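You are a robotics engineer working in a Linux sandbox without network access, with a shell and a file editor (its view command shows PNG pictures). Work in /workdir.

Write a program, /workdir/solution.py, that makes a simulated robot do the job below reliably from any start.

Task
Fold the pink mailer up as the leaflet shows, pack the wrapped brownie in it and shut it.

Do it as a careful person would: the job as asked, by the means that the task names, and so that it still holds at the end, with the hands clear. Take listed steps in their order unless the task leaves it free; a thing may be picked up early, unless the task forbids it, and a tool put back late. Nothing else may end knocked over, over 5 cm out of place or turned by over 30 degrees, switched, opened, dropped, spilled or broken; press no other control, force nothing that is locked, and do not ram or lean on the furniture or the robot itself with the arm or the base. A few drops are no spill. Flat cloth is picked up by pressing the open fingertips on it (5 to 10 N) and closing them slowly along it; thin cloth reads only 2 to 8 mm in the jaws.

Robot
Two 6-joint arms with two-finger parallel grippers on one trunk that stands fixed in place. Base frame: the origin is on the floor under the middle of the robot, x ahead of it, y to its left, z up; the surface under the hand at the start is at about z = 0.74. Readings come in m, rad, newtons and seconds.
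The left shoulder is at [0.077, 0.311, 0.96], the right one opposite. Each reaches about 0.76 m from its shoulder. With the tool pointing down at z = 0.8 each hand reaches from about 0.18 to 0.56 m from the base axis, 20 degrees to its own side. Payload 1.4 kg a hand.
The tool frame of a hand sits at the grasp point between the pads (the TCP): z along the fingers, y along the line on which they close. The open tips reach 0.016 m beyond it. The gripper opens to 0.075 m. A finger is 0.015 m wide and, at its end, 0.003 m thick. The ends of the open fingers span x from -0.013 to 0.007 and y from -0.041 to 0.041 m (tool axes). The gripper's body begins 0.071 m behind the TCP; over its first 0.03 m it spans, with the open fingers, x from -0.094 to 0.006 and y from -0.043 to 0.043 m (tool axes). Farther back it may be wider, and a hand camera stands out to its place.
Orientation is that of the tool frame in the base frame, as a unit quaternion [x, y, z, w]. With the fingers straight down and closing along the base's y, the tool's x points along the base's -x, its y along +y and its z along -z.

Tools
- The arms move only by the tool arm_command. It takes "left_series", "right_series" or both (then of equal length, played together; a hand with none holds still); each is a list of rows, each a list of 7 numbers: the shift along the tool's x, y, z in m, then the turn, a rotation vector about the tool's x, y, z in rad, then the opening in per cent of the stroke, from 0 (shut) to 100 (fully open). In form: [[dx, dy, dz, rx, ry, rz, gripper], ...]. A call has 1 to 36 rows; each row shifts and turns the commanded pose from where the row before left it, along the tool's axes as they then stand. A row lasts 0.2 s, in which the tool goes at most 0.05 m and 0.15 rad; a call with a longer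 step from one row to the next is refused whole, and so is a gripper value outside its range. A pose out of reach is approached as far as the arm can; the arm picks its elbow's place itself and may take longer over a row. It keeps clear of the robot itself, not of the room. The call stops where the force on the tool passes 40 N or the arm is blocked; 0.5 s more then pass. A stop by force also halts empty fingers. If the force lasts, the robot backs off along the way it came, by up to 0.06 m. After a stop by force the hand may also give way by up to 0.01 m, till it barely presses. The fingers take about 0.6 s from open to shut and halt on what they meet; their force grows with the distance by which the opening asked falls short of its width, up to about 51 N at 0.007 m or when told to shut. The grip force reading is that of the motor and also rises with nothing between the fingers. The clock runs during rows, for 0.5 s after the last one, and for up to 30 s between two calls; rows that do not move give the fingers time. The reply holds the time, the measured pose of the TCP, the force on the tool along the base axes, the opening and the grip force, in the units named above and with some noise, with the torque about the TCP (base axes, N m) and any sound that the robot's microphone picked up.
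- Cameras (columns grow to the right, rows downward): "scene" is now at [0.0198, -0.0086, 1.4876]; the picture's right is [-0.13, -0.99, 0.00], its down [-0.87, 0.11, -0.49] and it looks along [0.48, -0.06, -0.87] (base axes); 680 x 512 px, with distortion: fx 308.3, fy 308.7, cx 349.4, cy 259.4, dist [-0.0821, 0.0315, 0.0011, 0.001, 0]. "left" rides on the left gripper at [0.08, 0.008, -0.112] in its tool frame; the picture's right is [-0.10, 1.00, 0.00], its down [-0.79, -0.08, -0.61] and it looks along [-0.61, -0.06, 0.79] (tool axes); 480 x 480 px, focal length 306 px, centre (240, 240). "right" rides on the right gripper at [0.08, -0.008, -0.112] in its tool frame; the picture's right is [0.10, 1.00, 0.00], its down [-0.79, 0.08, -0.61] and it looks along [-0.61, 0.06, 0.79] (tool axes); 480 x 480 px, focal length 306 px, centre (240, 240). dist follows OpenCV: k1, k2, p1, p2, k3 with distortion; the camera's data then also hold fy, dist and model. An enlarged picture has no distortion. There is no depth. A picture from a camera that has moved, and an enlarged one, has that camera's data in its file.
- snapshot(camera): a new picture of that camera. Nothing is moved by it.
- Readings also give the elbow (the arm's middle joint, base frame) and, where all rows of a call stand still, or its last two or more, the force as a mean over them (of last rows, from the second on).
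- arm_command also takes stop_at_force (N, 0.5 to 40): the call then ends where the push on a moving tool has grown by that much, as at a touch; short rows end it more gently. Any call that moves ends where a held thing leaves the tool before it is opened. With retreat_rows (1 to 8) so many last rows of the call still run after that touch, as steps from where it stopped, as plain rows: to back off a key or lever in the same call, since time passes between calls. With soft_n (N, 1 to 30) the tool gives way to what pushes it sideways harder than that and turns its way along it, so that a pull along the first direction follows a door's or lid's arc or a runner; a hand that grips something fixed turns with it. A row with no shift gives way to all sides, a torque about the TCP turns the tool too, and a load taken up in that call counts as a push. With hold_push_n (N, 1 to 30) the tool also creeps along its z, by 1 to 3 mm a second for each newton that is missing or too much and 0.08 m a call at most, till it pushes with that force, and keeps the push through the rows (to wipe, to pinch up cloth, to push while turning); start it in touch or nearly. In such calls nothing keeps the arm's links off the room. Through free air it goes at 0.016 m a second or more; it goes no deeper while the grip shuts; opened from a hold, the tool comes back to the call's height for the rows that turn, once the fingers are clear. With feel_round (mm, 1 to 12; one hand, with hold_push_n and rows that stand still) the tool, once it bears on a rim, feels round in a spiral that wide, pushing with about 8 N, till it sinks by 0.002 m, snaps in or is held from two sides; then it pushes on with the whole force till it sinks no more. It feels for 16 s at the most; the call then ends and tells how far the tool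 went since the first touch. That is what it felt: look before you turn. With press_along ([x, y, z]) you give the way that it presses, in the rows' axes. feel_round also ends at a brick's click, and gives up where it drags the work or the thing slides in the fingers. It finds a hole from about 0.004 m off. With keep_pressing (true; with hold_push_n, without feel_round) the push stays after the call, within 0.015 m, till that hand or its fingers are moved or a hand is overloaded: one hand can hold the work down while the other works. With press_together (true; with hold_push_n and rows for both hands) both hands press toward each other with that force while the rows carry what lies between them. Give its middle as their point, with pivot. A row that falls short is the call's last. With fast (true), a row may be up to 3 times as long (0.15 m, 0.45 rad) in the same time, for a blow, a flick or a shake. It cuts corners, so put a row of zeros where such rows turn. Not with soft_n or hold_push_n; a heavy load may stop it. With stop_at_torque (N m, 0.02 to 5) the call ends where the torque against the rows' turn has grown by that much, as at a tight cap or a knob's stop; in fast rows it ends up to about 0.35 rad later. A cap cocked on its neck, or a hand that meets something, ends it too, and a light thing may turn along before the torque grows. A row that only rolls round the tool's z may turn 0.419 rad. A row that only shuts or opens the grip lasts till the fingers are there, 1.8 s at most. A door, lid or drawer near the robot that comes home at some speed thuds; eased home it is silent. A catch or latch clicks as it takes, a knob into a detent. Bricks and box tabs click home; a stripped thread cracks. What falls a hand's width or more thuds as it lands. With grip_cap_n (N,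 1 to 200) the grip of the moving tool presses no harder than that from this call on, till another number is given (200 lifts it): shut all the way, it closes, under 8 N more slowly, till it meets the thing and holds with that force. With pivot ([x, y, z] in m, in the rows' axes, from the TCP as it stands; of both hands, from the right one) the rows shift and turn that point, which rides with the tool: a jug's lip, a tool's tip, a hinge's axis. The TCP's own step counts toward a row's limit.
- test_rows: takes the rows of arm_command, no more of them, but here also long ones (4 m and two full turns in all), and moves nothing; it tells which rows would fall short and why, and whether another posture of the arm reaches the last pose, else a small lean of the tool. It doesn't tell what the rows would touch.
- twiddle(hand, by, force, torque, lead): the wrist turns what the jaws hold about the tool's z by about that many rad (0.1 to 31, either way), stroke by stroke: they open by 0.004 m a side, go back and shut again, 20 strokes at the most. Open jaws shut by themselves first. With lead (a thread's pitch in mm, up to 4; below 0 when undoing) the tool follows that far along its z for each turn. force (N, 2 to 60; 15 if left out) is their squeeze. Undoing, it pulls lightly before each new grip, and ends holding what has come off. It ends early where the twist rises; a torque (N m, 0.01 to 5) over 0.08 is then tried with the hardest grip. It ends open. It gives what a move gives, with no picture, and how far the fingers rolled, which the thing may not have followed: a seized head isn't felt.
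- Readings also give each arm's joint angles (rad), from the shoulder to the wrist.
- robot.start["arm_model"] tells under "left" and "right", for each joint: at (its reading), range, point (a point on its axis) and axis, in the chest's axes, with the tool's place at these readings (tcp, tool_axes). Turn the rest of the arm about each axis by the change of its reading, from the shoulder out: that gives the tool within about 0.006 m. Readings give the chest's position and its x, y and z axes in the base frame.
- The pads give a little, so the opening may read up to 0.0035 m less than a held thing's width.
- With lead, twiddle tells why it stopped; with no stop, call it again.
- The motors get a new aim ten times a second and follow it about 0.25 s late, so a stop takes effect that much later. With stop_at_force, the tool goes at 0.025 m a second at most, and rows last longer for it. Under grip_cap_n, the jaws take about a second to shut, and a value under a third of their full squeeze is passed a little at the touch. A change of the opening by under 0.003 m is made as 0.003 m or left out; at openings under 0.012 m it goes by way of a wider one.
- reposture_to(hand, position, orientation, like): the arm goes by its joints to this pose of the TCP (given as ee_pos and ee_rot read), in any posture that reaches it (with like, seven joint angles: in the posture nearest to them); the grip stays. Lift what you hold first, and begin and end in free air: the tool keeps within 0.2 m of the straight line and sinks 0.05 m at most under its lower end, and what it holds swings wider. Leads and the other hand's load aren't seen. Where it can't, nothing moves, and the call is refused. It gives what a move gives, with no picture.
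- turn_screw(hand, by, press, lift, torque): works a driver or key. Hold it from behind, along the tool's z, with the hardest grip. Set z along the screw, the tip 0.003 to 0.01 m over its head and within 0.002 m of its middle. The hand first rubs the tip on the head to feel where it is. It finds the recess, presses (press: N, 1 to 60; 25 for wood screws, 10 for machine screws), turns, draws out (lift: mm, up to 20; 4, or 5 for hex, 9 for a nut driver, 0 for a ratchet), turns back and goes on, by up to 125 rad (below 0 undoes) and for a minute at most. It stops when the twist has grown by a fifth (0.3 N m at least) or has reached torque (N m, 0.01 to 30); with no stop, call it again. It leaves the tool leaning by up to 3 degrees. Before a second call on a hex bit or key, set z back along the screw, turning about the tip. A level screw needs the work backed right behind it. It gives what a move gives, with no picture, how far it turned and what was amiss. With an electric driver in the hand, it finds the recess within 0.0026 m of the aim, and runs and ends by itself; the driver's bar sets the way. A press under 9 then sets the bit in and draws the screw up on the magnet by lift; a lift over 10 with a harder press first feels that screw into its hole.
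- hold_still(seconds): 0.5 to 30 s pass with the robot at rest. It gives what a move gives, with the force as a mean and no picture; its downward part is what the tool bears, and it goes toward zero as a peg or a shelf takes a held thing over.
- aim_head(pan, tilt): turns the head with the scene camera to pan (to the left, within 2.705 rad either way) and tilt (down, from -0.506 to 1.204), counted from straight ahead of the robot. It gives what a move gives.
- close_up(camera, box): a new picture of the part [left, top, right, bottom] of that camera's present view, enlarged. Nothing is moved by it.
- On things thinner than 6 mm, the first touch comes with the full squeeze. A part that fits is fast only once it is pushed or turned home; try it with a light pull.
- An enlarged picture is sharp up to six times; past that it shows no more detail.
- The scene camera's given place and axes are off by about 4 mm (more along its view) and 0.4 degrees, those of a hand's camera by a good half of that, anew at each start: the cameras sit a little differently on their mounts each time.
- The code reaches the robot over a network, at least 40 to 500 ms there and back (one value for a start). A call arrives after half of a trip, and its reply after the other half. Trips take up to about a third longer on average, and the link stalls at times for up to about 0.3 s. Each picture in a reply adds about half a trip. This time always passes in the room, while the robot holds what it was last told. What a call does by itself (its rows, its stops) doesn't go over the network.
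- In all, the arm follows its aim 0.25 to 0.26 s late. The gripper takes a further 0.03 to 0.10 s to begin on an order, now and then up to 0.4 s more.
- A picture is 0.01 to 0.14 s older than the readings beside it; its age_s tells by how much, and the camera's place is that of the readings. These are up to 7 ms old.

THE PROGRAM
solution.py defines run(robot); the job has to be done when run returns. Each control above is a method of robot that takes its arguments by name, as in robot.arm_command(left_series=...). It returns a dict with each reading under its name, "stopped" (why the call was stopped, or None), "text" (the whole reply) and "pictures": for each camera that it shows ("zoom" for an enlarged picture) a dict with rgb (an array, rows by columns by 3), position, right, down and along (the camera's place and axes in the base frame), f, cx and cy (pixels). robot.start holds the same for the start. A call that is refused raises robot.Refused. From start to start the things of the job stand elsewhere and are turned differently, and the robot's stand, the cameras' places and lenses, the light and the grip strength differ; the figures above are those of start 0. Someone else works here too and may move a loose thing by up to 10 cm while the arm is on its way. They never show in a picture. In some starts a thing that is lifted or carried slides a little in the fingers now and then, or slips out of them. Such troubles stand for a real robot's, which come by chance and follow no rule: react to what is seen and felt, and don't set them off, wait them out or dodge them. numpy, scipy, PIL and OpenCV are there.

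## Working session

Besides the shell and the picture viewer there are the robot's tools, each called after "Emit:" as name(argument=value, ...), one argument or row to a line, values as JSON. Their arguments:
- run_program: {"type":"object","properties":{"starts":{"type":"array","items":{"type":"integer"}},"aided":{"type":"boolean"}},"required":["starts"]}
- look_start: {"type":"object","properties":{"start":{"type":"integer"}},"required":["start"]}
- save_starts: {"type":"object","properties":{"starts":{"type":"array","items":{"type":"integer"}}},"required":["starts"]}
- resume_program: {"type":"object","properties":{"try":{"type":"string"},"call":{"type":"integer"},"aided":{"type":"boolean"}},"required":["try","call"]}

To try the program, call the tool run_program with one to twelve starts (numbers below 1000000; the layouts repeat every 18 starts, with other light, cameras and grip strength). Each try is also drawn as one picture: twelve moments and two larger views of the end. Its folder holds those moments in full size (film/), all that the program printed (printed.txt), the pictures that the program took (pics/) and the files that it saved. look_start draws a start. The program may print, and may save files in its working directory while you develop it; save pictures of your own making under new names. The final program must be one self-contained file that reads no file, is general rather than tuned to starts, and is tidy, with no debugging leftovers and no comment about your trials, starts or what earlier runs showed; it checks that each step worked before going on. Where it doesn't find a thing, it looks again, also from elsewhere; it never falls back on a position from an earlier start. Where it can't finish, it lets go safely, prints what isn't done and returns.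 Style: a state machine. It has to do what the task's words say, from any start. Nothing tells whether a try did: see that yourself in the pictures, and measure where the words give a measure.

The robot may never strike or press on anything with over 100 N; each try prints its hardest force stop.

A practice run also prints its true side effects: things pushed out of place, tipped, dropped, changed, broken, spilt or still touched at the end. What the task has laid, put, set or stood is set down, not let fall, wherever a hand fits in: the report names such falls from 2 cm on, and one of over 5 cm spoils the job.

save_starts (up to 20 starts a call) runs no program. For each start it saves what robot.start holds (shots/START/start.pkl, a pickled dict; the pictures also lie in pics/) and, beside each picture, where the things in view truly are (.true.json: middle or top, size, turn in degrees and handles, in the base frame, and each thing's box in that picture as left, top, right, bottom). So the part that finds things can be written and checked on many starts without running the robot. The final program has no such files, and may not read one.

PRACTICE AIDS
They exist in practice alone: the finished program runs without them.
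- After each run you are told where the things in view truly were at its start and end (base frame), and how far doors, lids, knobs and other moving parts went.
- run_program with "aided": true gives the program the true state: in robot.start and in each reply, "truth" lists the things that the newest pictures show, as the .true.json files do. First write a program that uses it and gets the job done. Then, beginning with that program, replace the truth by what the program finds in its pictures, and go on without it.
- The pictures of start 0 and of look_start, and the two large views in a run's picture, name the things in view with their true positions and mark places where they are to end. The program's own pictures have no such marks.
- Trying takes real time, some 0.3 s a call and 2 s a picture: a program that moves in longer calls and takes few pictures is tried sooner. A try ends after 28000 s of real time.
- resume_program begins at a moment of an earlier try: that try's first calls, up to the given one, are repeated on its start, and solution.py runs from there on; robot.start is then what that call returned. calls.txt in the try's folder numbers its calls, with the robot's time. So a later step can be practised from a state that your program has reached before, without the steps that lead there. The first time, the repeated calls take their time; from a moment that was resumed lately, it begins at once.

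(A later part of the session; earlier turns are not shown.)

```bash
cd /workdir && cat src/c_see.py src/d_mailer.py
```

```text
# ---------------------------------------------------------------- pictures

TABLE_Z = 0.74
# The part of a hand camera's picture that its own open gripper hides.
GRIPPER = [(0, 290), (145, 175), (175, 175), (170, 325), (298, 335), (298, 175), (335, 175), (480, 300), (480, 480), (0, 480)]


class Picture:
    """A picture with its camera's lens and pose, and what its colours tell."""

    def __init__(self, data, gripper=False):
        self.rgb = np.ascontiguousarray(data["rgb"])
        axes = Rotation.from_matrix(np.c_[data["right"], data["down"], data["along"]]).as_matrix()
        self.pose = pose(data["position"], axes)
        self.f = np.array([data["f"], data.get("fy", data["f"])])
        self.centre = np.array([data["cx"], data["cy"]]) - 0.5
        self.dist = np.array(data["dist"]) if "dist" in data else None

        log = np.log(cv2.GaussianBlur(self.rgb.astype(np.float32), (0, 0), 0.8) + 12)
        level, red, blue = log.mean(2), log[..., 0] - log[..., 1], log[..., 2] - log[..., 1]
        grey = (red < 0.14) & (level >= np.percentile(level, 85) - 0.5)
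        if grey.sum() > 500:
            red, blue = red - np.median(red[grey]), blue - np.median(blue[grey])
        self.level = level - np.median(level[grey] if grey.sum() > 500 else level)
        self.red, self.blue = red, blue
        self.card = np.clip(red / 0.27, 0, 1) * np.clip((blue + 0.1) / 0.06, 0, 1)
        self.brown = np.clip(red / 0.2, 0, 1) * np.clip((-blue - 0.03) / 0.08, 0, 1)
        self.rosy = np.exp(level) * (np.exp(red) - 1) * np.clip((blue + 0.16) / 0.06, 0, 1)
        dark = ((self.level < -0.42) & (self.card < 0.5)).astype(np.uint8)
        self.free = 1 - cv2.dilate(cv2.erode(dark, np.ones((7, 7))), np.ones((13, 13)))   # not hidden by an arm
        if gripper:
            self.free = cv2.fillPoly(np.ones_like(dark), [np.array(GRIPPER)], 0)

    def pixels(self, d):
        """Where points given in the camera's axes fall."""
        xy = d[..., :2] / np.maximum(d[..., 2:], 1e-3)
        if self.dist is not None:
            k1, k2, p1, p2, k3 = self.dist
            x, y = xy[..., 0], xy[..., 1]
            r = np.minimum(x * x + y * y, 3)
            g = 1 + r * (k1 + r * (k2 + r * k3))
            xy = np.stack([x * g + 2 * p1 * x * y + p2 * (r + 2 * x * x),
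                           y * g + p1 * (r + 2 * y * y) + 2 * p2 * x * y], -1)
        return xy * self.f + self.centre

    def project(self, points):
        return self.pixels(apply(inv(self.pose), points))

    def rays(self, pixels):
        """Directions, in the camera's axes, of the pixels of a picture without distortion."""
        return np.c_[(pixels - self.centre) / self.f, np.ones(len(pixels))].astype(np.float32)


class Plan:
    """A square of a level plane as a picture shows it from above: columns along x, rows along y."""

    def __init__(self, picture, middle, half, scale, z=TABLE_Z):
        self.eye, self.scale, self.z = picture.pose[:3, 3], scale, z
        self.corner = np.asarray(middle, float)[:2] - half
        self.size = 2 * int(half / scale) + 1
        gx, gy = np.meshgrid(*(self.corner[:, None] + scale * np.arange(self.size)))
        self.source = picture.project(np.stack([gx, gy, np.full(gx.shape, z)], -1)).astype(np.float32)

    def show(self, image):
        return cv2.remap(image, self.source, None, cv2.INTER_LINEAR)

    def cells(self, points):
        """Where the camera sees these points on the plane."""
        d = points - self.eye
        return (self.eye[:2] + d[..., :2] * (self.z - self.eye[2]) / d[..., 2:] - self.corner) / self.scale

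    def paint(self, shapes):
        """Mask of what these convex shapes, given by their corners in the room, cover."""
        image = np.zeros((self.size, self.size), np.float32)
        for corners in shapes:
            cv2.fillConvexPoly(image, cv2.convexHull(np.int32(self.cells(corners) * 16)), 1, shift=4)
        return image

    def match(self, image, pattern, mask):
        """The best correlation of the image with the pattern within the mask, and the shift that gives it."""
        x, y, w, h = cv2.boundingRect(np.uint8(mask))
        weight, pattern = mask[y:y + h, x:x + w] / mask.sum(), pattern[y:y + h, x:x + w]
        pattern = pattern - (pattern * weight).sum()
        mean, square, cross = (cv2.matchTemplate(a, b, cv2.TM_CCORR) for a, b in ((image, weight), (image ** 2, weight), (image, pattern * weight)))
        _, value, _, at = cv2.minMaxLoc(cross / np.sqrt((square - mean ** 2 + 0.02) * (pattern ** 2 * weight).sum()))
        return value, (np.array(at) - (x, y)) * self.scale


def on_table(x):
    return pose([x[0], x[1], TABLE_Z], rot(Z * x[2]))


def finger_end(picture, near):
    """Pixel of the end of the dark finger that points up near the given pixel, or None."""
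    x0, y0 = int(near[0]) - 22, int(near[1]) - 28
    level = picture.rgb[y0:y0 + 64, x0:x0 + 44].max(2).astype(np.float32)
    dark = np.percentile(level[-12:], 10)
    _, labels, stats, _ = cv2.connectedComponentsWithStats((level < dark + 30).astype(np.uint8))
    k = 1 + np.argmax(stats[1:, 4] * (stats[1:, 1] + stats[1:, 3] == len(level)))
    top = stats[k, 1]
    col = int(np.nonzero(labels[top] == k)[0].mean())
    if not (5 <= top < 56 and 8 <= col <= 35):
        return None
    patch = level[top - 4:top + 5, col - 7:col + 8]
    behind = np.median(patch[:2])
    if patch[:2].std() > 8 or behind < dark + 70:
        return None
    cover = np.clip((behind - patch) / (behind - dark), 0, 1)
    cover[cover < 0.12] = 0
    middle = (cover[4:7] * np.arange(15)).sum() / cover[4:7].sum()
    return np.array([x0 + col - 7 + middle, y0 + top + 4.5 - cover[:, 5:10].sum(0).max()])


# -------------------------------------------------------------- the mailer
# Its frame: origin on the table under the middle of the floor, x to the right, y to the lid.

CARD = 0.003


def _panels():
    """name: (parent, point on the crease, axis that folds it up, outline), all in mm on the flat blank."""
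    def whole(half):
        return half + [(-u, v) for u, v in half[::-1]]

    def flip(outline, su, sv):
        return [(su * u, sv * v) for u, v in outline][::su * sv]

    panels = {
        "floor": (None, (0, 0), X, whole([(85.2, -56.5), (88.3, -56.5), (88.3, 56.5), (85.2, 56.5)])),
        "front": ("floor", (0, -56.5), -X, whole([(3.7, -104.6), (7.4, -107.1), (10.4, -114.5), (85.2, -114.5), (85.2, -56.5)])),
        "back": ("floor", (0, 56.5), X, whole([(85.2, 56.5), (85.2, 114.5), (77.2, 114.5)])),
        "lid": ("back", (0, 114.5), X, whole([(77.2, 114.5), (77.2, 116.5), (77.2, 217.3), (77.2, 223.8), (72.2, 223.8)])),
        "tuck": ("lid", (0, 223.8), X, whole([(72.2, 223.8), (72.2, 256), (70.7, 263.6), (66.4, 270.1), (60, 274.5), (52, 276)])),
    }
    ear = [(85.2, 59.6), (134, 59.6), (137.4, 63.2), (137.4, 96.4), (112.6, 110.4), (85.2, 112.5)]
    wing = [(77.2, 116.5), (84.6, 117.6), (92, 121.2), (98.6, 126.8), (112.6, 143), (126, 163.5), (126, 200.4), (77.2, 217.3)]
    outer = [(88.3, -56.5), (93, -57.8), (146.3, -57.8), (146.3, -53.6), (146.3, 53.6), (146.3, 57.8), (93, 57.8), (88.3, 56.5)]
    top = [(146.3, -53.6), (153, -53.4), (153, 53.4), (146.3, 53.6)]
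    inner = [(153, -53.4), (209, -51.2), (209, -40), (212, -39), (212, -20), (209, -19),
             (209, 19), (212, 20), (212, 39), (209, 40), (209, 51.2), (153, 53.4)]
    for side, s in (("right", 1), ("left", -1)):
        panels[side + " front ear"] = ("front", (85.2 * s, 0), -Y * s, flip(ear, s, -1))
        panels[side + " back ear"] = ("back", (85.2 * s, 0), -Y * s, flip(ear, s, 1))
        panels[side + " wing"] = ("lid", (77 * s, 0), -Y * s, flip(wing, s, 1))
        panels[side + " outer"] = ("floor", (88.3 * s, 0), -Y * s, flip(outer, s, 1))
        panels[side + " top"] = (side + " outer", (146.3 * s, 0), -Y * s, flip(top, s, 1))
        panels[side + " inner"] = (side + " top", (153 * s, 0), -Y * s, flip(inner, s, 1))
    return panels


PANELS = _panels()
NAMES = list(PANELS)
SLOTS = [[(a, c), (a, d), (b, d), (b, c)] for a, b in ((79.4, 83.8), (-83.8, -79.4)) for c, d in ((17.8, 41.6), (-41.6, -17.8))]


def fold(angles):
    """Each panel's move from the flat blank, in the mailer's frame, for {name: degrees}."""
    moves = {None: np.eye(4)}
    for name, (parent, (u, v), axis, _) in PANELS.items():
        moves[name] = moves[parent] @ turn_about(np.array([u * MM, v * MM, CARD / 2]), axis * angles.get(name, 0) * DEG)
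    return moves


def panels_at(place, angles):
    """The moves of all panels as one array, for a mailer whose frame is at place."""
    moves = fold(angles)
    return place @ np.array([moves[name] for name in NAMES])


def outlines(place, angles):
    return [apply(T, np.c_[PANELS[name][3], np.full(len(PANELS[name][3]), 1.5)] * MM)
            for name, T in zip(NAMES, panels_at(place, angles))]


def _shapes():
    """A map of each panel at 0.25 mm (0 none, 1 near a crease, 2 near a cut), and points along its rim."""
    def draw(outline, holes, corner, size):
        mask = np.zeros(size[::-1], np.uint8)
        for corners, value in [(outline, 1)] + [(hole, 0) for hole in holes]:
            cv2.fillPoly(mask, [np.int32((np.array(corners) - corner) * 64)], value, shift=4)
        return mask

    maps, rim = [], []
    for k, (name, (*_, outline)) in enumerate(PANELS.items()):
        holes = SLOTS if name == "floor" else []
        corner = np.min(outline, 0) - 2
        size = np.int32((np.max(outline, 0) + 2 - corner) * 4)
        joined = [n for n in NAMES if PANELS[n][0] == name or PANELS[name][0] == n]
        others = sum(draw(PANELS[n][3], [], corner, size) for n in joined)
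        own = draw(outline, holes, corner, size)
        to_cut = cv2.distanceTransform(np.uint8(own + others > 0), cv2.DIST_L2, 3)
        to_rim = cv2.distanceTransform(own, cv2.DIST_L2, 3)
        maps.append((corner * MM, own * np.uint8(1 + (to_cut <= to_rim + 2))))
        for corners in map(np.array, [outline] + holes):
            for a, b in zip(corners, np.roll(corners, -1, 0)):
                count = int(np.linalg.norm(b - a) / 4)
                rim += [[k, *(a + t * (b - a)) * MM, w, *unit(b - a), 0]
                        for t in (np.arange(count) + 0.5) / max(count, 1) for w in (0, CARD)]
    rim = np.array(rim)
    return maps, rim[:, 0].astype(int), rim[:, 1:4], rim[:, 4:]


MAPS, RIM_PANEL, RIM, RIM_WAY = _shapes()


def cast(panels, rays, which=range(len(NAMES)), behind=None):
    """Depth and colour (1 face, 0.25 cut edge, 0 none) that rays meet, for panels given in the camera's axes."""
    depth, colour = (np.full(len(rays), 9.0), np.zeros(len(rays))) if behind is None else map(np.copy, behind)
    for k in which:
        (corner, cells), T = MAPS[k], inv(panels[k]).astype(np.float32)
        eye, d = T[:3, 3], T[:3, :3] @ rays.T
        for n, w in enumerate(np.linspace(0, CARD, 3)[::-1 if eye[2] > 0 else 1]):
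            t = np.float32(w - eye[2]) / (d[2] + 1e-9)
            col, row = (eye[:2, None] + t * d[:2] - corner[:, None]) * 4000 + 0.5
            near = np.nonzero((t > 0) & (t < depth) & (col >= 0) & (row >= 0) & (col < cells.shape[1]) & (row < cells.shape[0]))[0]
            kind = cells[row[near].astype(int), col[near].astype(int)]
            hit, kind = near[kind > 0], kind[kind > 0]
            depth[hit], colour[hit] = t[hit], np.where((kind == 2) & (n > 0), 0.25, 1)
    return depth, colour


def fit_edges(picture, layout, x, spread, reach, skip=()):
    """Fit x so that the card's edges fall on the picture's; layout(x) gives the panels in the camera's axes.

    Returns x, the count of edge points that were met, and the count of those in view.
    """
    start, x, prior = np.array(x, float), np.array(x, float), np.asarray(spread, float) ** -2.0

    def project(panels, k, points):
        return picture.pixels(np.einsum("nij,nj->ni", panels[k, :3, :3], points) + panels[k, :3, 3])

    for far in reach:
        panels = layout(x)
        at = project(panels, RIM_PANEL, RIM)
        along = project(panels, RIM_PANEL, RIM + 1e-4 * RIM_WAY) - at
        across = along[:, ::-1] * [1, -1] / (np.linalg.norm(along, axis=1)[:, None] + 1e-12)
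        fall = cast(panels, picture.rays(at - 1.2 * across))[1] - cast(panels, picture.rays(at + 1.2 * across))[1]
        inside = ((at > 4) & (at < np.array(picture.card.shape[::-1]) - 5)).all(1)
        use = np.nonzero((np.abs(fall) > 0.5) & inside & ~np.isin(RIM_PANEL, skip))[0]
        if len(use) < 20:
            return x, 0, len(use)
        at, out = at[use], across[use] * np.sign(fall[use])[:, None]
        t = np.arange(-far - 2, far + 2.1, 0.5)
        line = (at[:, None] + t[:, None] * out[:, None]).astype(np.float32)
        profile = cv2.remap(picture.card if far > 5 else picture.rosy, line, None, cv2.INTER_LINEAR, borderMode=cv2.BORDER_REPLICATE)
        if far <= 5:
            profile /= profile.max(1, keepdims=True).clip(10)
        free = cv2.remap(picture.free, line, None, cv2.INTER_NEAREST)[:, 2:-2]
        drop = (profile[:, :-4] - profile[:, 4:]) * free
        k = np.clip((drop * np.exp(-0.5 * (t[2:-2] / far) ** 2)).argmax(1), 1, drop.shape[1] - 2)
        a, b, c = (drop[np.arange(len(use)), k + j] for j in (-1, 0, 1))
        offset = t[k + 2] + 0.5 * np.clip(0.5 * (a - c) / np.minimum(a - 2 * b + c, -1e-6), -1, 1)
        in_view = free[:, free.shape[1] // 2] > 0
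        seen = in_view & (b > 0.16)
        J = np.stack([((project(layout(x + e), RIM_PANEL[use], RIM[use]) - at) * out).sum(1) / 1e-5 for e in 1e-5 * np.eye(len(x))], 1)
        step = np.zeros(len(x))
        for n in range(8):
            w = seen / (1 + ((offset - J @ step) * (1 + 0.5 * n) / (far + 3)) ** 2) ** 2 / far
            step = np.linalg.solve((J.T * w) @ J + np.diag(prior), (J.T * w) @ offset + prior * (start - x))
        x += step
    return x, int((seen & (np.abs(offset - J @ step) < 1.6)).sum()), int(in_view.sum())


def carried(name):
    """Numbers of a panel and of all that hang on it."""
    return [NAMES.index(name)] + [k for n in NAMES if PANELS[n][0] == name for k in carried(n)]


class Mailer:
    """Where the mailer lies (x, y, turn) and how far each crease is folded (degrees)."""

    def __init__(self, x, angles=None):
        self.x = np.array(x, float)
        self.angles = {**dict.fromkeys(NAMES[1:], 0.0), **(angles or {})}
        self.met, self.wrong = 0, 1

    @property
    def frame(self):
        return on_table(self.x)

    @property
    def corners(self):
        return np.concatenate(outlines(self.frame, self.angles))

    def __getitem__(self, name):
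        return self.angles[name]

    def search(self, picture, turns):
        """Find it anywhere on the table, at one of these turns."""
        plan = Plan(picture, (0.42, 0.05), 0.75, 0.005)
        card, best = plan.show(picture.card), (-1, None)
        for turn in turns:
            inside = plan.paint(outlines(on_table([*self.x[:2], turn]), self.angles))
            value, shift = plan.match(card, inside, cv2.dilate(inside, np.ones((9, 9))))
            if value > best[0]:
                best = value, np.r_[self.x[:2] + shift, turn]
        self.x = best[1]

    def fit(self, picture, unknown, reach):
        """Fit it to an enlarged picture; the creases named in unknown may stand at any angle."""
        camera = inv(picture.pose)
        rows, cols = np.nonzero(picture.free[::3, ::3])
        rays, card = picture.rays(np.c_[cols, rows] * 3.0), picture.card[rows * 3, cols * 3]

        def refine(names, reach, skip=()):
            def layout(x):
                return panels_at(camera @ on_table(x), {**self.angles, **dict(zip(names, x[3:]))})

            x, met, in_view = fit_edges(picture, layout, np.r_[self.x, [self[n] for n in names]],
                                        [0.02, 0.02, 0.1] + [3] * len(names), reach, skip)
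            self.x, self.met = x[:3], met / max(in_view, 60)
            self.angles.update(zip(names, x[3:]))

        unsure = [k for name in unknown for k in carried(name)]
        refine([], reach, unsure)
        for name in unknown:
            moving = carried(name)
            still = cast(panels_at(camera @ self.frame, self.angles), rays, set(range(len(NAMES))) - set(moving))
            tries = np.arange(-20 if "ear" in name else 0, 121, 2.5 if len(moving) < 4 else 1.5)
            wrong = [((cast(panels_at(camera @ self.frame, {**self.angles, name: t}), rays, moving, still)[1] - card) ** 2).sum()
                     for t in tries]
            self.angles[name] = float(tries[np.argmin(wrong + 0.2 * np.abs(tries - self[name]))])
        refine([n for n in self.angles if n in unknown or abs(self[n]) > 0.5 or n == "lid"], (8, 5, 3, 3))
        colour = cast(panels_at(camera @ self.frame, self.angles), rays)[1]
        self.wrong = ((colour == 1) & (card < 0.3)).sum() / max((colour == 1).sum(), 1)



    def locate_camera(self, picture, shift, turn, reach):
        """The pose from which a picture of the flat blank was truly taken, or None."""
        def camera(x):
            return pose(picture.pose[:3, 3] + x[:3], rot(x[3:]) @ picture.pose[:3, :3])

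        panels = panels_at(self.frame, self.angles)
        x, met, in_view = fit_edges(picture, lambda x: inv(camera(x)) @ panels, np.zeros(6), [shift] * 3 + [turn] * 3, reach)
        return camera(x) if met > max(60, 0.7 * in_view) else None


# --------------------------------------------------- the brownie, the table

BROWNIE = np.array([0.105, 0.052, 0.028])
BAND = 0.042


def block(place, length, width, height):
    """Corners of a block that stands at place."""
    return apply(place, list(itertools.product((-length / 2, length / 2), (-width / 2, width / 2), (0, height))))


def match_brownie(picture, middle, half, scale, turns):
    """Score and place (x, y, turn) of the best match, near middle, for two dark brown ends about a pale band."""
    length, width, height = BROWNIE
    plan = Plan(picture, middle, half, scale, TABLE_Z + height)
    image, best = plan.show(np.clip(picture.level, -0.7, 0.6) - 0.3 * picture.brown), (-1, None)
    for turn in turns:
        place = on_table([*middle[:2], turn])
        body = plan.paint([block(place, *BROWNIE)])
        top, band = (plan.paint([block(place @ pose(Z * height), n, width, 0)]) for n in (length, BAND))
        mask = cv2.dilate(body, np.ones((2 * int(0.008 / scale) + 1,) * 2)) - body * (1 - top)
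        value, shift = plan.match(image, 1.5 * band - top, mask)
        if value > best[0]:
            best = value, np.r_[middle[:2] + shift, turn]
    return best


class Table:
    """How far each spot of the table is from its edges and from the other things on it."""

    def __init__(self, picture, own):
        """own: the shapes of the job's things, which do not count."""
        self.plan = Plan(picture, (0.45, 0), 0.6, 0.003)
        level = self.plan.show(picture.level)
        detail = cv2.GaussianBlur(level, (0, 0), 0.8) - cv2.GaussianBlur(level, (0, 0), 2)      # soft shadows have none
        own = cv2.dilate(self.plan.paint(own), np.ones((7, 7))) > 0
        edges = cv2.morphologyEx(np.uint8(np.abs(detail) > 0.018), cv2.MORPH_CLOSE, np.ones((3, 3))) * ~own
        _, labels, stats, _ = cv2.connectedComponentsWithStats(edges)
        _, labels = cv2.connectedComponents(np.uint8((edges == 0) | (stats[labels, 4] < 150)), connectivity=4)
        self.clear = labels == np.bincount(labels[own]).argmax()

    def room(self, without=()):
        """A function that tells how near points come to anything, these further shapes included."""
        clear = self.clear & (self.plan.paint(without) == 0)
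        distance = cv2.distanceTransform(np.uint8(clear), cv2.DIST_L2, 5) * self.plan.scale

        def nearest(points):
            cols, rows = np.clip((points[:, :2] - self.plan.corner) / self.plan.scale + 0.5, 0, self.plan.size - 1).astype(int).T
            return distance[rows, cols].min()
        return nearest


class Eyes:
    """The scene camera, and what it has shown of the mailer, the brownie and the table."""

    def __init__(self, robot):
        self.robot = robot
        self.fix = np.eye(4)                          # from the camera's given pose to its true one
        self.mailer = Mailer((0.4, 0, 0))
        self.view = self.brownie = self.table = None

    def picture(self, reply, name):
        picture = Picture(reply["pictures"][name])
        picture.pose = self.fix @ picture.pose
        return picture

    def face(self, pan=0.0):
        self.robot.aim_head(pan=pan, tilt=1.12)
        self.snapshot()

    def snapshot(self):
        self.view = self.picture(self.robot.snapshot(camera="scene"), "scene")

    def close_up(self, points, margin):
        """An enlarged picture of these points, with so many of the plain picture's pixels around them."""
        at, size = self.view.project(points), np.array(self.view.card.shape[::-1])
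        half = size * min(0.5, ((np.ptp(at, axis=0) / 2 + margin) / size).max())
        middle = np.clip((at.min(0) + at.max(0)) / 2, half, size - half)
        return self.picture(self.robot.close_up(camera="scene", box=np.r_[middle - half, middle + half].tolist()), "zoom")

    def fit_mailer(self, guess, unknown):
        picture, fits = self.close_up(guess.corners, 14), []
        for reach in ((6,), (24, 16, 10)):
            fits.append(Mailer(guess.x, guess.angles))
            fits[-1].fit(picture, unknown, reach)
            if fits[-1].met > 0.72:
                break
        self.zoom = picture
        return max(fits, key=lambda fit: fit.met)

    def measure(self, expected=None, spread=32):
        """See where the mailer is and how the creases in expected stand; returns how far it has moved."""
        expected, before = expected or {}, self.mailer
        guess = Mailer(before.x, {**before.angles, **expected})
        found = self.fit_mailer(guess, list(expected))
        if found.met < 0.5:
            self.snapshot()
            guess.search(self.view, guess.x[2] + np.arange(-spread, spread + 1, 4) * DEG)
            found = max(found, self.fit_mailer(guess, list(expected)), key=lambda fit: fit.met)
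        if found.met < 0.4:
            raise Trouble("the mailer cannot be made out")
        self.mailer = found
        return np.linalg.norm((found.x - before.x) * [1, 1, 0.1])

    def brownie_near(self, x, half=0.1):
        """Look closely for the brownie near x; tells whether it is there."""
        picture = self.close_up(block(on_table(x), *[2 * half] * 2, 0), 0)
        _, x = match_brownie(picture, x, half, 0.002, np.arange(0, 180, 6) * DEG)
        score, x = match_brownie(picture, x, 0.09, 0.001, x[2] + np.arange(-4.5, 5, 1.5) * DEG)
        self.score = score
        if score > 0.6:
            self.brownie = x
        return score > 0.6

    def find_brownie(self):
        """Look for it all over the table; tells whether it was found."""
        self.snapshot()
        for _ in range(4):
            _, x = match_brownie(self.view, np.array([0.45, -0.05]), 0.5, 0.004, np.arange(0, 180, 10) * DEG)
            if self.brownie_near(x):
                return True
            cv2.circle(self.view.level, np.int32(self.view.project(np.r_[x[:2], TABLE_Z])).tolist(), 25, 0, -1)
        return False

    def true_up(self):
        """Correct the camera's distance and tilt by the flat blank, whose size is known."""
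        true = self.mailer.locate_camera(self.zoom, 0.005, 0.005, (5, 3, 3))
        if true is not None:
            self.fix = true @ inv(self.zoom.pose) @ self.fix

    def map_table(self):
        self.snapshot()
        self.table = Table(self.view, outlines(self.mailer.frame, self.mailer.angles) + [block(on_table(self.brownie), *BROWNIE)])
```

```bash
cd /workdir && cat dev/hook.py dev/mk.sh dev/lg.sh dev/sm.py dev/ed.py; ls runs | tail -12
```

```text
# ---- dev hooks
import pickle,glob,os,time,sys,traceback
np.set_printoptions(precision=1,suppress=True,linewidth=220)
SHORT={'pink mailer':'box','wrapped brownie':'brownie'}
KNOWN={'t','chest position','chest axes','head pan, tilt'}
ab=lambda n:''.join(w[0] for w in n.split()).upper() if ' ' in n else n
LOGF=open('log.txt','a')
def log(*a):print(*a,file=LOGF,flush=True)
class Spy:
    def __init__(s,robot): s.r=robot;s.start=robot.start;s.Refused=robot.Refused;s.n=0;s.truth={};s.said={};s.t=robot.start.get('t',0);s.eat(robot.start)
    def eat(s,r):
        for t in r.get('truth',[]):
            n=t['name'];n=SHORT.get(n,n.replace('pink mailer ','').replace(' wall','').replace('lid wing','wing').replace(' flap',''));s.truth[n]=dict(t,n=s.n)
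        s.t=r.get('t',s.t);s.last=r
    def __getattr__(s,k):
        f=getattr(s.r,k)
        def g(**kw):
            s.n+=1;r=f(**kw);s.eat(r)
            snd=[l[:230] for l in r['text'].split('\n') if l.split(':')[0] not in KNOWN and not l.startswith(('left_','right_','right joints','left joints'))] if k=='arm_command' else []
            if snd:log('   >>',s.n,snd)
            return r
        return g
    def ang(s):
        o=''
        for k in('box','brownie'):
            b=s.truth.get(k)
            if b:
                v=np.r_[np.array(b['centre'])*1000,b['yaw'],b['tilt']]
                if np.abs(v-s.said.get(k,0)).max()>1.5:s.said[k]=v;o+='%s(%.0f,%.0f,%.0f,%.0f,%.0f) '%(k,*v)
        return o+' '.join('%s=%.0f%s'%(ab(n),s.truth[n]['now'],'' if s.truth[n]['n']==s.n else '?') for n in NAMES if n in s.truth and 'now' in s.truth[n] and abs(s.truth[n]['now']-s.said.get(n,0))>=2 and not s.said.update({n:s.truth[n]['now']}))
JOB=[None]
def where():
    return '/'.join('%s:%d'%(f.name,f.lineno) for f in traceback.extract_stack()[:-2] if f.name not in('run','advance','go','glide','place','move','<module>','g','w','<lambda>') and 'solution' in f.filename)[-44:]
def _wrap(cls,name,after):
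    f=getattr(cls,name)
    def w(s,*a,**k):
        try:r=f(s,*a,**k)
        except Trouble:after(s,None,*a,**k);raise
        after(s,r,*a,**k);return r
    setattr(cls,name,w)
def _hands(H,arms):
    J=JOB[0];B=inv(J.mailer.frame);f=lambda v:'(%.0f,%.0f,%.0f)'%tuple(v*1000)
    log(H.robot.n,where(),*['%s%s m%s g%.0f'%(a.name[0].upper(),f(apply(B,a.tip[:3,3])),f(B[:3,:3]@(a.tip[:3,3]-a.goal[:3,3])),a.gap)+(' F%.1f'%np.linalg.norm(a.push) if a.push.any() else '')+(' short%s way%s'%(np.round((a.planned-a.q)*a.way*1000).astype(int),a.way.astype(int)) if JOINTLOG and hasattr(a,'planned') else '') for a in arms],H.robot.ang())
_wrap(Hands,'move',lambda H,r,paths:_hands(H,paths))
_wrap(Hands,'grip',lambda H,r,arm,*a:_hands(H,[arm]))
def _fit(E,m,guess,unknown):
    if m is None:return
    T=E.robot.truth;b=T.get('box');p=E.zoom
    e='' if not b else 'err%s '%((m.x-[*b['centre'][:2],b['yaw']*DEG])*[1000,1000,1/DEG])
    log(E.robot.n,'SEE',where()[-30:],m.x*[1000,1000,1/DEG],e+'met%.2f wr%.2f'%(m.met,m.wrong),' '.join('%s%.0f'%(ab(n),m[n])+('/%.0f'%T[n]['now'] if n in T else '') for n in NAMES[1:] if n in unknown or n in T and T[n]['n']==E.robot.n and abs(T[n]['now']-m[n])>6))
    im=p.rgb[...,::-1].copy()
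    for o in outlines(m.frame,m.angles):cv2.polylines(im,[np.int32(p.project(o)*16)],True,(0,255,0),1,cv2.LINE_AA,4)
    cv2.putText(im,'%d %s'%(E.robot.n,JOB[0].state.__name__),(5,25),0,.8,(0,255,255),2);cv2.imwrite('s%04d.jpg'%E.robot.n,im)
_wrap(Eyes,'fit_mailer',_fit)
def _br(E,r,*a):
    b=E.robot.truth.get('brownie');log(E.robot.n,'BROWNIE',r,'%.2f'%E.score,r and E.brownie*[1000,1000,1/DEG],b and (b['centre'],b['yaw'],b['tilt']))
_wrap(Eyes,'brownie_near',_br)
_wrap(Bench,'calibrate',lambda J,r,arms,views:log('CAL',r,[(a.known,(inv(a.tip_from_camera)@inv(a.mount)@pose(TIP))[:3,3]*-1000,a.terms[:3]*1000,a.terms[6:12]*1000) for a in arms]))
def plain(o):return {k:v for k,v in o.__dict__.items() if k not in('robot','chain','hands','eyes','left','right','both','state','reply','zoom')}
def pack_(o):
    if isinstance(o,(Picture,Mailer,Table,Plan,Chain)):return ('@',type(o).__name__,{k:pack_(v) for k,v in o.__dict__.items() if not(isinstance(o,Picture) and k in('rgb','red','blue','rosy','brown','level','free')) and k!='source'})
    return {k:pack_(v) for k,v in o.items()} if isinstance(o,dict) else o
def unpack_(o):
    if isinstance(o,tuple) and len(o)==3 and isinstance(o[0],str) and o[0]=='@':x=object.__new__(globals()[o[1]]);x.__dict__.update(unpack_(o[2]));return x
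    return {k:unpack_(v) for k,v in o.items()} if isinstance(o,dict) else o
def save(J):
    spy=J.robot;r=J.hands.reply
    d=dict(n=spy.n,t=spy.t,truth=spy.truth,state=J.state.__name__,job=plain(J),eyes=plain(J.eyes),hands=plain(J.hands),arms=[dict(plain(a),chain=a.chain) for a in J.hands.both],q=r['right_joint angles']+r['left_joint angles'])
    d['arms']=[pack_(a) for a in d['arms']]
    pickle.dump(pack_(d),open('/workdir/state/%s_%d_%.1f_%d.pkl'%(d['state'],spy.n,spy.t,time.time()*1e6%1e12),'wb'))
def restore(robot):
    st=robot.start;best=None
    for f in sorted(glob.glob('/workdir/state/*.pkl'),key=os.path.getmtime):
        if abs(float(f.split('_')[-2])-st['t'])>40:continue
        d=pickle.load(open(f,'rb'));e=np.abs(np.array(d['q'])-(st['right_joint angles']+st['left_joint angles'])).max()+.002*abs(d['t']-st['t'])+100*np.abs(np.array(d['arms'][0]['chain'][2]['at'])-START_AT(st,d)).max()
        if best is None or e<=best[0]:best=(e,f,d)
    e,f,d=best;log('restored',f,'%.4f'%e);spy=Spy(robot);spy.n=d['n'];spy.truth={**d['truth']};spy.eat(st)
    def new(cls,x):o=object.__new__(cls);o.__dict__.update(unpack_(x));o.robot=spy;return o
    J=new(Job,d['job']);J.eyes=new(Eyes,d['eyes']);H=J.hands=new(Hands,d['hands']);H.both=H.left,H.right=J.left,J.right=tuple(new(Arm,a) for a in d['arms'])
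    H.take(dict(st,text=''));J.state=getattr(J,FORCE or d['state']);return J
START_AT=lambda st,d:np.array(d['arms'][0]['chain'][2]['at'])
JOINTLOG=0;FORCE=None;STOP=None;MAXSET=2
def run(robot):
    J=JOB[0]=restore(robot) if robot.start['t']>1 else Job(Spy(robot));s0=J.setbacks;path=[]
    try:
        while J.state and J.state.__name__!=STOP:
            if path:save(J)
            path.append('%s@%d'%(J.state.__name__[:9],J.robot.n));log('==',J.state.__name__,'call',J.robot.n,'t',J.robot.t);k=J.setbacks;J.advance()
            if J.setbacks>k:log('!! SETBACK',J.robot.n)
            if J.setbacks-s0>=MAXSET:save(J);path.append('%s@%d'%(J.state.__name__[:9],J.robot.n));break
        else:
            if J.state:save(J)
    except BaseException:log(traceback.format_exc());print(traceback.format_exc()[-600:])
    print(*path,J.robot.n)
#!/bin/bash
# mk.sh 'python settings'  -> dev build ; mk.sh final -> plain build
cd /workdir
if [ "$1" = final ]; then cat src/[a-f]_*.py > solution.py; else (cat src/[a-f]_*.py dev/hook.py; echo "$1") > solution.py; fi
python3 -m py_compile solution.py
#!/bin/bash
# lg.sh run [from-call] [to-call]
awk -v a=${2:-0} -v b=${3:-99999} '{n=($1==">>")?$2:($1=="==")?$4:$1} n+0>0{c=n+0} c>=a&&c<=b&&!/calibrate:/' /workdir/runs/$1*/log.txt | sed -E 's/^([0-9]+) [^ ]*\/([a-z_]+:[0-9]+) /\1 \2 /' | cut -c1-${W:-200}
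import sys,glob;sys.path.insert(0,'/workdir/dev')
from mont import *
d=glob.glob('/workdir/runs/%s*'%sys.argv[1])[0];f=sorted(glob.glob(d+'/s*.jpg'))
f=[x for x in f if int(x[-8:-4])>=int(sys.argv[2])][:int(sys.argv[3]) if len(sys.argv)>3 else 6]
ims=[cv2.resize(cv2.imread(x),(520,392)) for x in f]
if len(sys.argv)>4:ims.append(cv2.resize(cv2.imread(sorted(glob.glob(d+'/film/*'))[-1])[60:290,160:465],(520,392),interpolation=cv2.INTER_CUBIC))
cv2.imwrite('/workdir/view/a.png',mont(ims,3 if len(ims)>4 else 2))
def sub(p,*pairs):
    import glob
    p=glob.glob('/workdir/src/%s_*.py'%p)[0] if len(p)==1 else p
    s=open(p).read()
    for a,b in zip(pairs[::2],pairs[1::2]):
        assert s.count(a)==1,(a,s.count(a))
        s=s.replace(a,b)
    open(p,'w').write(s)
063_start5
064_start5
065_start5
066_start5
067_start0
067_start1
067_start2
067_start3
068_start0
068_start1
068_start2
068_start3
```

```bash
cd /workdir && W=230 dev/lg.sh 068_start0 338 400; echo; W=230 dev/lg.sh 066_start5 349 400
```

```text
338 SEE fold_wings:1557/measure:804 [398.7   0.9 -87.1] err[-3.3  2.9 -0.1] met0.73 wr0.06 RW104/104
== shut_lid call 338 t 887.8
339 shut_lid:1565 R(101,95,202) m(-4,4,2) g29 
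340 shut_lid:1566 R(-15,91,208) m(-0,0,-1) g29 
341 bear_on:1177 R(-11,67,210) m(5,5,-1) g32 F4.0 L(-46,58,115) m(0,7,0) g6 F2.7 box(408,-5,742,-87,0) brownie(424,-3,757,-91,0) tuck=13
342 bear_on:1186 R(-10,66,210) m(5,4,-1) g32 F4.8 
343 bear_on:1186 R(-10,64,210) m(5,2,-2) g32 F5.6 
344 bear_on:1177 R(-11,46,195) m(5,-4,-5) g35 F5.7 L(-45,58,115) m(1,7,0) g6 F2.0 tuck=51
345 bear_on:1177 R(-11,39,177) m(5,-5,-7) g38 F5.1 L(-45,57,115) m(2,6,0) g6 F0.9 tuck=79
346 bear_on:1177 R(-11,40,164) m(5,-1,-5) g40 F4.1 L(-44,56,115) m(3,5,0) g6 tuck=98
347 bear_on:1177 R(-16,41,158) m(0,-0,-1) g41 F3.4 L(-44,58,115) m(2,7,0) g6 tuck=108
348 release_wing:1224 L(-45,55,116) m(2,4,1) g12 lid=4 LW=163
349 release_wing:1225 L(-148,27,132) m(2,2,2) g66 box(408,-3,741,-86,0) brownie(424,-1,757,-91,0) LW=104
350 SEE shut_lid:1573/measure:804 [405.3  -0.6 -86.1] err[-2.7  2.4 -0.1] met0.76 wr0.04 
351 shut_lid:1574 L(-9,72,12) m(1,-4,0) g0 
352 shut_lid:1576 L(-9,65,6) m(1,0,0) g0 
353 shut_lid:1577 L(-12,64,-3) m(-2,-0,-5) g0 F10.0 
354 SEE shut_lid:1578/measure:804 [405.7  -0.2 -86.1] err[-3.3  2.8 -0.1] met0.69 wr0.04 
355 bear_on:1177 R(-12,13,142) m(2,-4,-5) g38 F5.4 back=91 lid=16 tuck=116
356 bear_on:1177 R(-8,2,131) m(4,4,-0) g42 F5.1 box(410,-4,741,-86,0) brownie(427,-2,757,-90,0) lid=25
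357 bear_on:1177 R(-7,-9,117) m(3,7,6) g44 F5.2 lid=37
358 bear_on:1186 R(-6,-9,117) m(4,7,5) g44 F5.7 
359 bear_on:1186 R(-6,-9,117) m(4,7,5) g44 F6.2 
360 bear_on:1186 R(-7,-10,116) m(3,6,5) g44 F6.8 
361 bear_on:1186 R(-6,-11,115) m(3,5,4) g43 F7.4 
362 bear_on:1186 R(-5,-14,112) m(5,2,1) g43 F8.0 lid=41 tuck=113
363 bear_on:1177 R(4,-34,77) m(12,-11,-19) g48 F8.1 box(410,-8,741,-87,0) brownie(427,-6,757,-91,0) lid=73 tuck=89
364 bear_on:1177 R(6,-34,70) m(12,-8,-10) g51 F6.6 lid=77
365 bear_on:1177 R(1,-32,68) m(6,-5,-3) g54 F5.8 box(412,-5,741,-88,0) brownie(430,-3,757,-92,0) tuck=87
366 shut_lid:1582 R(-10,-53,73) m(7,-4,-8) g59 F3.4 lid=81 tuck=69
367 shut_lid:1583 R(-9,-55,63) m(7,-2,0) g58 F12.0 lid=87 tuck=43
368 leave:927 R(12,-48,136) m(-1,5,3) g59 lid=52 tuck=56
369 leave:927 L(-100,98,43) m(0,4,1) g0 
== check_shut call 369 t 960.3
370 park:943 L(-338,-111,193) m(1,2,3) g0 R(319,-157,190) m(-1,1,0) g59 
371 SEE check_shut:1591/measure:804 [409.4  -1.7 -87.1] err[-1.6  3.3 -0.1] met0.48 wr0.01 lid91/52 tuck90/56
373 SEE check_shut:1591/measure:808 [408.9  -1.2 -87.1] err[-2.1  3.8 -0.1] met0.46 wr0.01 lid89/52 tuck90/56

== shut_lid call 349 t 836.6
350 shut_lid:1552 L(-46,53,112) m(1,1,-3) g6 F0.0 short[ -4  -5  -3  -5 -16 -14] way[ 1  1 -1 -1  1  1] box(404,-1,742,-84,0) brownie(414,-4,757,-88,0) front=89? back=90 RFE=90? RBE=90? RW=104 RO=90 RT=81 RI=99 LFE=90 LBE=90 LW=17
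351 shut_lid:1553 R(100,95,201) m(-5,4,2) g30 short[-5  4  7 28 16  7] way[ 1  1 -1  1  1  1] 
352 shut_lid:1554 R(-17,90,210) m(-2,-1,0) g30 short[-2 -4 -9 -7  5  3] way[ 1  1 -1  1  1  1] 
353 bear_on:1169 R(-12,65,212) m(3,3,0) g33 F4.0 short[ 7  8 18 13  3  1] way[ 1 -1  1 -1 -1  1] L(-46,57,112) m(1,5,-3) g6 F2.7 short[ -4  -7  -6 -13 -23   0] way[ 1  1 -1 -1  1  1] box(407,-3,742,-84,0) brownie(417,-6,757,-88,0)
354 bear_on:1169 R(-12,57,207) m(3,8,8) g35 F4.2 short[  8 -12   9 -13  12  -2] way[ 1 -1  1 -1 -1 -1] L(-45,56,112) m(2,4,-3) g6 F2.0 short[ -6  -8  -7 -11 -21   5] way[ 1  1 -1 -1  1  1] tuck=24
355 bear_on:1178 R(-12,56,206) m(4,7,7) g35 F5.3 short[  8 -11   7  -8  12  -5] way[ 1 -1  1 -1 -1 -1] 
356 bear_on:1178 R(-13,54,204) m(3,4,5) g35 F6.2 short[  5 -12  -1  -7  12  -4] way[ 1 -1  1 -1 -1 -1] tuck=29
357 bear_on:1178 R(-12,51,202) m(3,1,3) g35 F7.0 short[  3 -11  -6  -2  11  -5] way[ 1 -1  1 -1 -1 -1] tuck=34
358 bear_on:1178 R(-12,49,201) m(4,-1,2) g35 F7.8 short[  3 -10  -7   6  12  -5] way[ 1 -1  1 -1 -1 -1] box(406,-5,742,-85,0) 
359 bear_on:1169 R(-11,35,167) m(5,-9,-17) g38 F7.9 short[ -4 -29  -4  33  14   5] way[ 1  1  1 -1 -1 -1] L(-43,54,112) m(4,2,-3) g6 F0.9 short[-10  -8  -6 -11 -19   7] way[ 1  1 -1 -1  1  1] brownie(415,-8,757,-89,0) tuck=94
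360 bear_on:1169 R(-11,36,159) m(5,-5,-10) g42 F5.4 short[ -2 -13  -4  22  22   5] way[ 1  1  1 -1 -1 -1] L(-43,54,112) m(4,2,-3) g6 short[-11  -8  -7 -10 -18   8] way[ 1  1 -1 -1  1  1] tuck=106
361 bear_on:1169 R(-15,40,154) m(1,-2,-4) g38 F4.0 short[ 0 -4 -4 -1  6  5] way[ 1  1  1 -1 -1 -1] L(-45,54,113) m(2,2,-2) g6 short[ 7  3 -1 15 18  3] way[-1 -1  1  1 -1  1] box(405,-2,741,-84,0) brownie(415,-5,757,-88,0) tuck=116
362 release_wing:1216 L(-46,52,113) m(1,0,-2) g12 short[ 4  2 -4 15 10 -7] way[-1 -1  1  1 -1  1] box(407,-2,741,-85,0) brownie(417,-4,757,-89,0) lid=2 LW=163
363 release_wing:1217 L(-148,28,132) m(2,3,2) g66 short[ 2 -4  8 35  8 19] way[-1 -1 -1  1  1 -1] LW=107
364 SEE shut_lid:1561/measure:794 [409.4  -4.8 -84.9] err[ 2.4 -2.8  0.1] met0.62 wr0.05 
365 shut_lid:1562 L(-8,71,11) m(2,-5,-1) g0 short[-6  0  4 10  6  6] way[ 1  1 -1 -1  1  1] 
366 shut_lid:1564 L(-10,65,6) m(-0,1,-0) g0 short[ 1  1 -1 -5  0 -3] way[ 1 -1  1 -1  1  1] 
367 shut_lid:1565 L(-12,64,-1) m(-2,-0,-3) g0 F10.0 short[ -1   4   5   5 -19  -6] way[ 1  1 -1 -1  1 -1] 
368 SEE shut_lid:1566/measure:794 [409.8  -4.2 -84.9] err[ 2.8 -2.2  0.1] met0.66 wr0.05 
369 bear_on:1169 R(-13,14,142) m(1,-4,-5) g39 F5.4 short[-1 10 -1 14  3  5] way[ 1 -1  1 -1  1  1] lid=15 LW=104
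370 bear_on:1169 R(-10,1,131) m(2,3,-0) g42 F5.1 short[  2   3   6   2 -14   1] way[ 1 -1  1 -1  1  1] lid=24
371 bear_on:1169 R(-6,-13,114) m(4,4,2) g43 F5.2 short[  4  -6  -1  -2 -16   5] way[ 1 -1  1 -1  1  1] lid=39
372 bear_on:1178 R(-5,-12,113) m(4,5,2) g44 F5.6 short[  6  -5  -1  -4 -20   3] way[ 1 -1  1 -1  1  1] 
373 bear_on:1178 R(-6,-12,113) m(4,4,2) g44 F6.2 short[  4  -5  -1  -4 -20   2] way[ 1 -1  1 -1  1  1] 
374 bear_on:1178 R(-6,-14,112) m(4,3,1) g44 F6.7 short[  2  -5  -6  -6 -22   3] way[ 1 -1  1 -1  1  1] 
375 bear_on:1169 R(-4,-21,94) m(4,2,-2) g45 F6.8 short[  5  -3   1   7 -11  17] way[ 1  1  1 -1  1  1] lid=54
376 bear_on:1169 R(-3,-23,82) m(3,4,1) g49 F6.7 short[  4   1  14  25 -11  20] way[ 1  1  1 -1  1  1] lid=63
377 bear_on:1169 R(-3,-23,74) m(2,4,4) g52 F6.8 short[  3   7   7  13 -11  26] way[ 1  1  1 -1  1  1] lid=68
378 bear_on:1178 R(-2,-22,74) m(2,4,3) g52 F7.4 short[  2   2   3  -1 -15  22] way[ 1  1  1 -1  1  1] 
379 shut_lid:1570 R(-2,-66,62) m(15,-16,-20) g60 F6.2 short[  4 -17  26 -42  33   5] way[-1  1 -1  1 -1 -1] box(405,-1,741,-87,0) brownie(415,-3,757,-92,0) lid=90 tuck=90
380 shut_lid:1571 R(-4,-63,57) m(13,-10,-6) g59 F12.0 short[  2   9  -5  69 -29   2] way[ 1  1  1 -1  1  1] box(408,2,741,-87,0) brownie(418,0,757,-92,0) tuck=88
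381 leave:921 R(12,-50,133) m(-1,3,1) g60 short[ 0 -6 13 30  3  4] way[-1 -1 -1  1 -1 -1] 
382 leave:921 L(-100,94,37) m(-1,-0,-5) g0 short[-2 -8  5 11  0  4] way[-1  1 -1  1 -1 -1] 
== check_shut call 382 t 905.6
383 park:937 L(-344,-109,190) m(2,1,0) g0 short[ 8 -3 -1  4 -3  4] way[-1 -1  1  1  1 -1] R(309,-165,188) m(-3,3,-2) g60 short[ 4 -7 14 24 15 11] way[-1 -1 -1  1  1 -1] 
384 SEE check_shut:1579/measure:794 [407.8  -0.5 -86.5] err[ 0.8 -2.5 -0.5] met0.84 wr0.03 lid91/92
```

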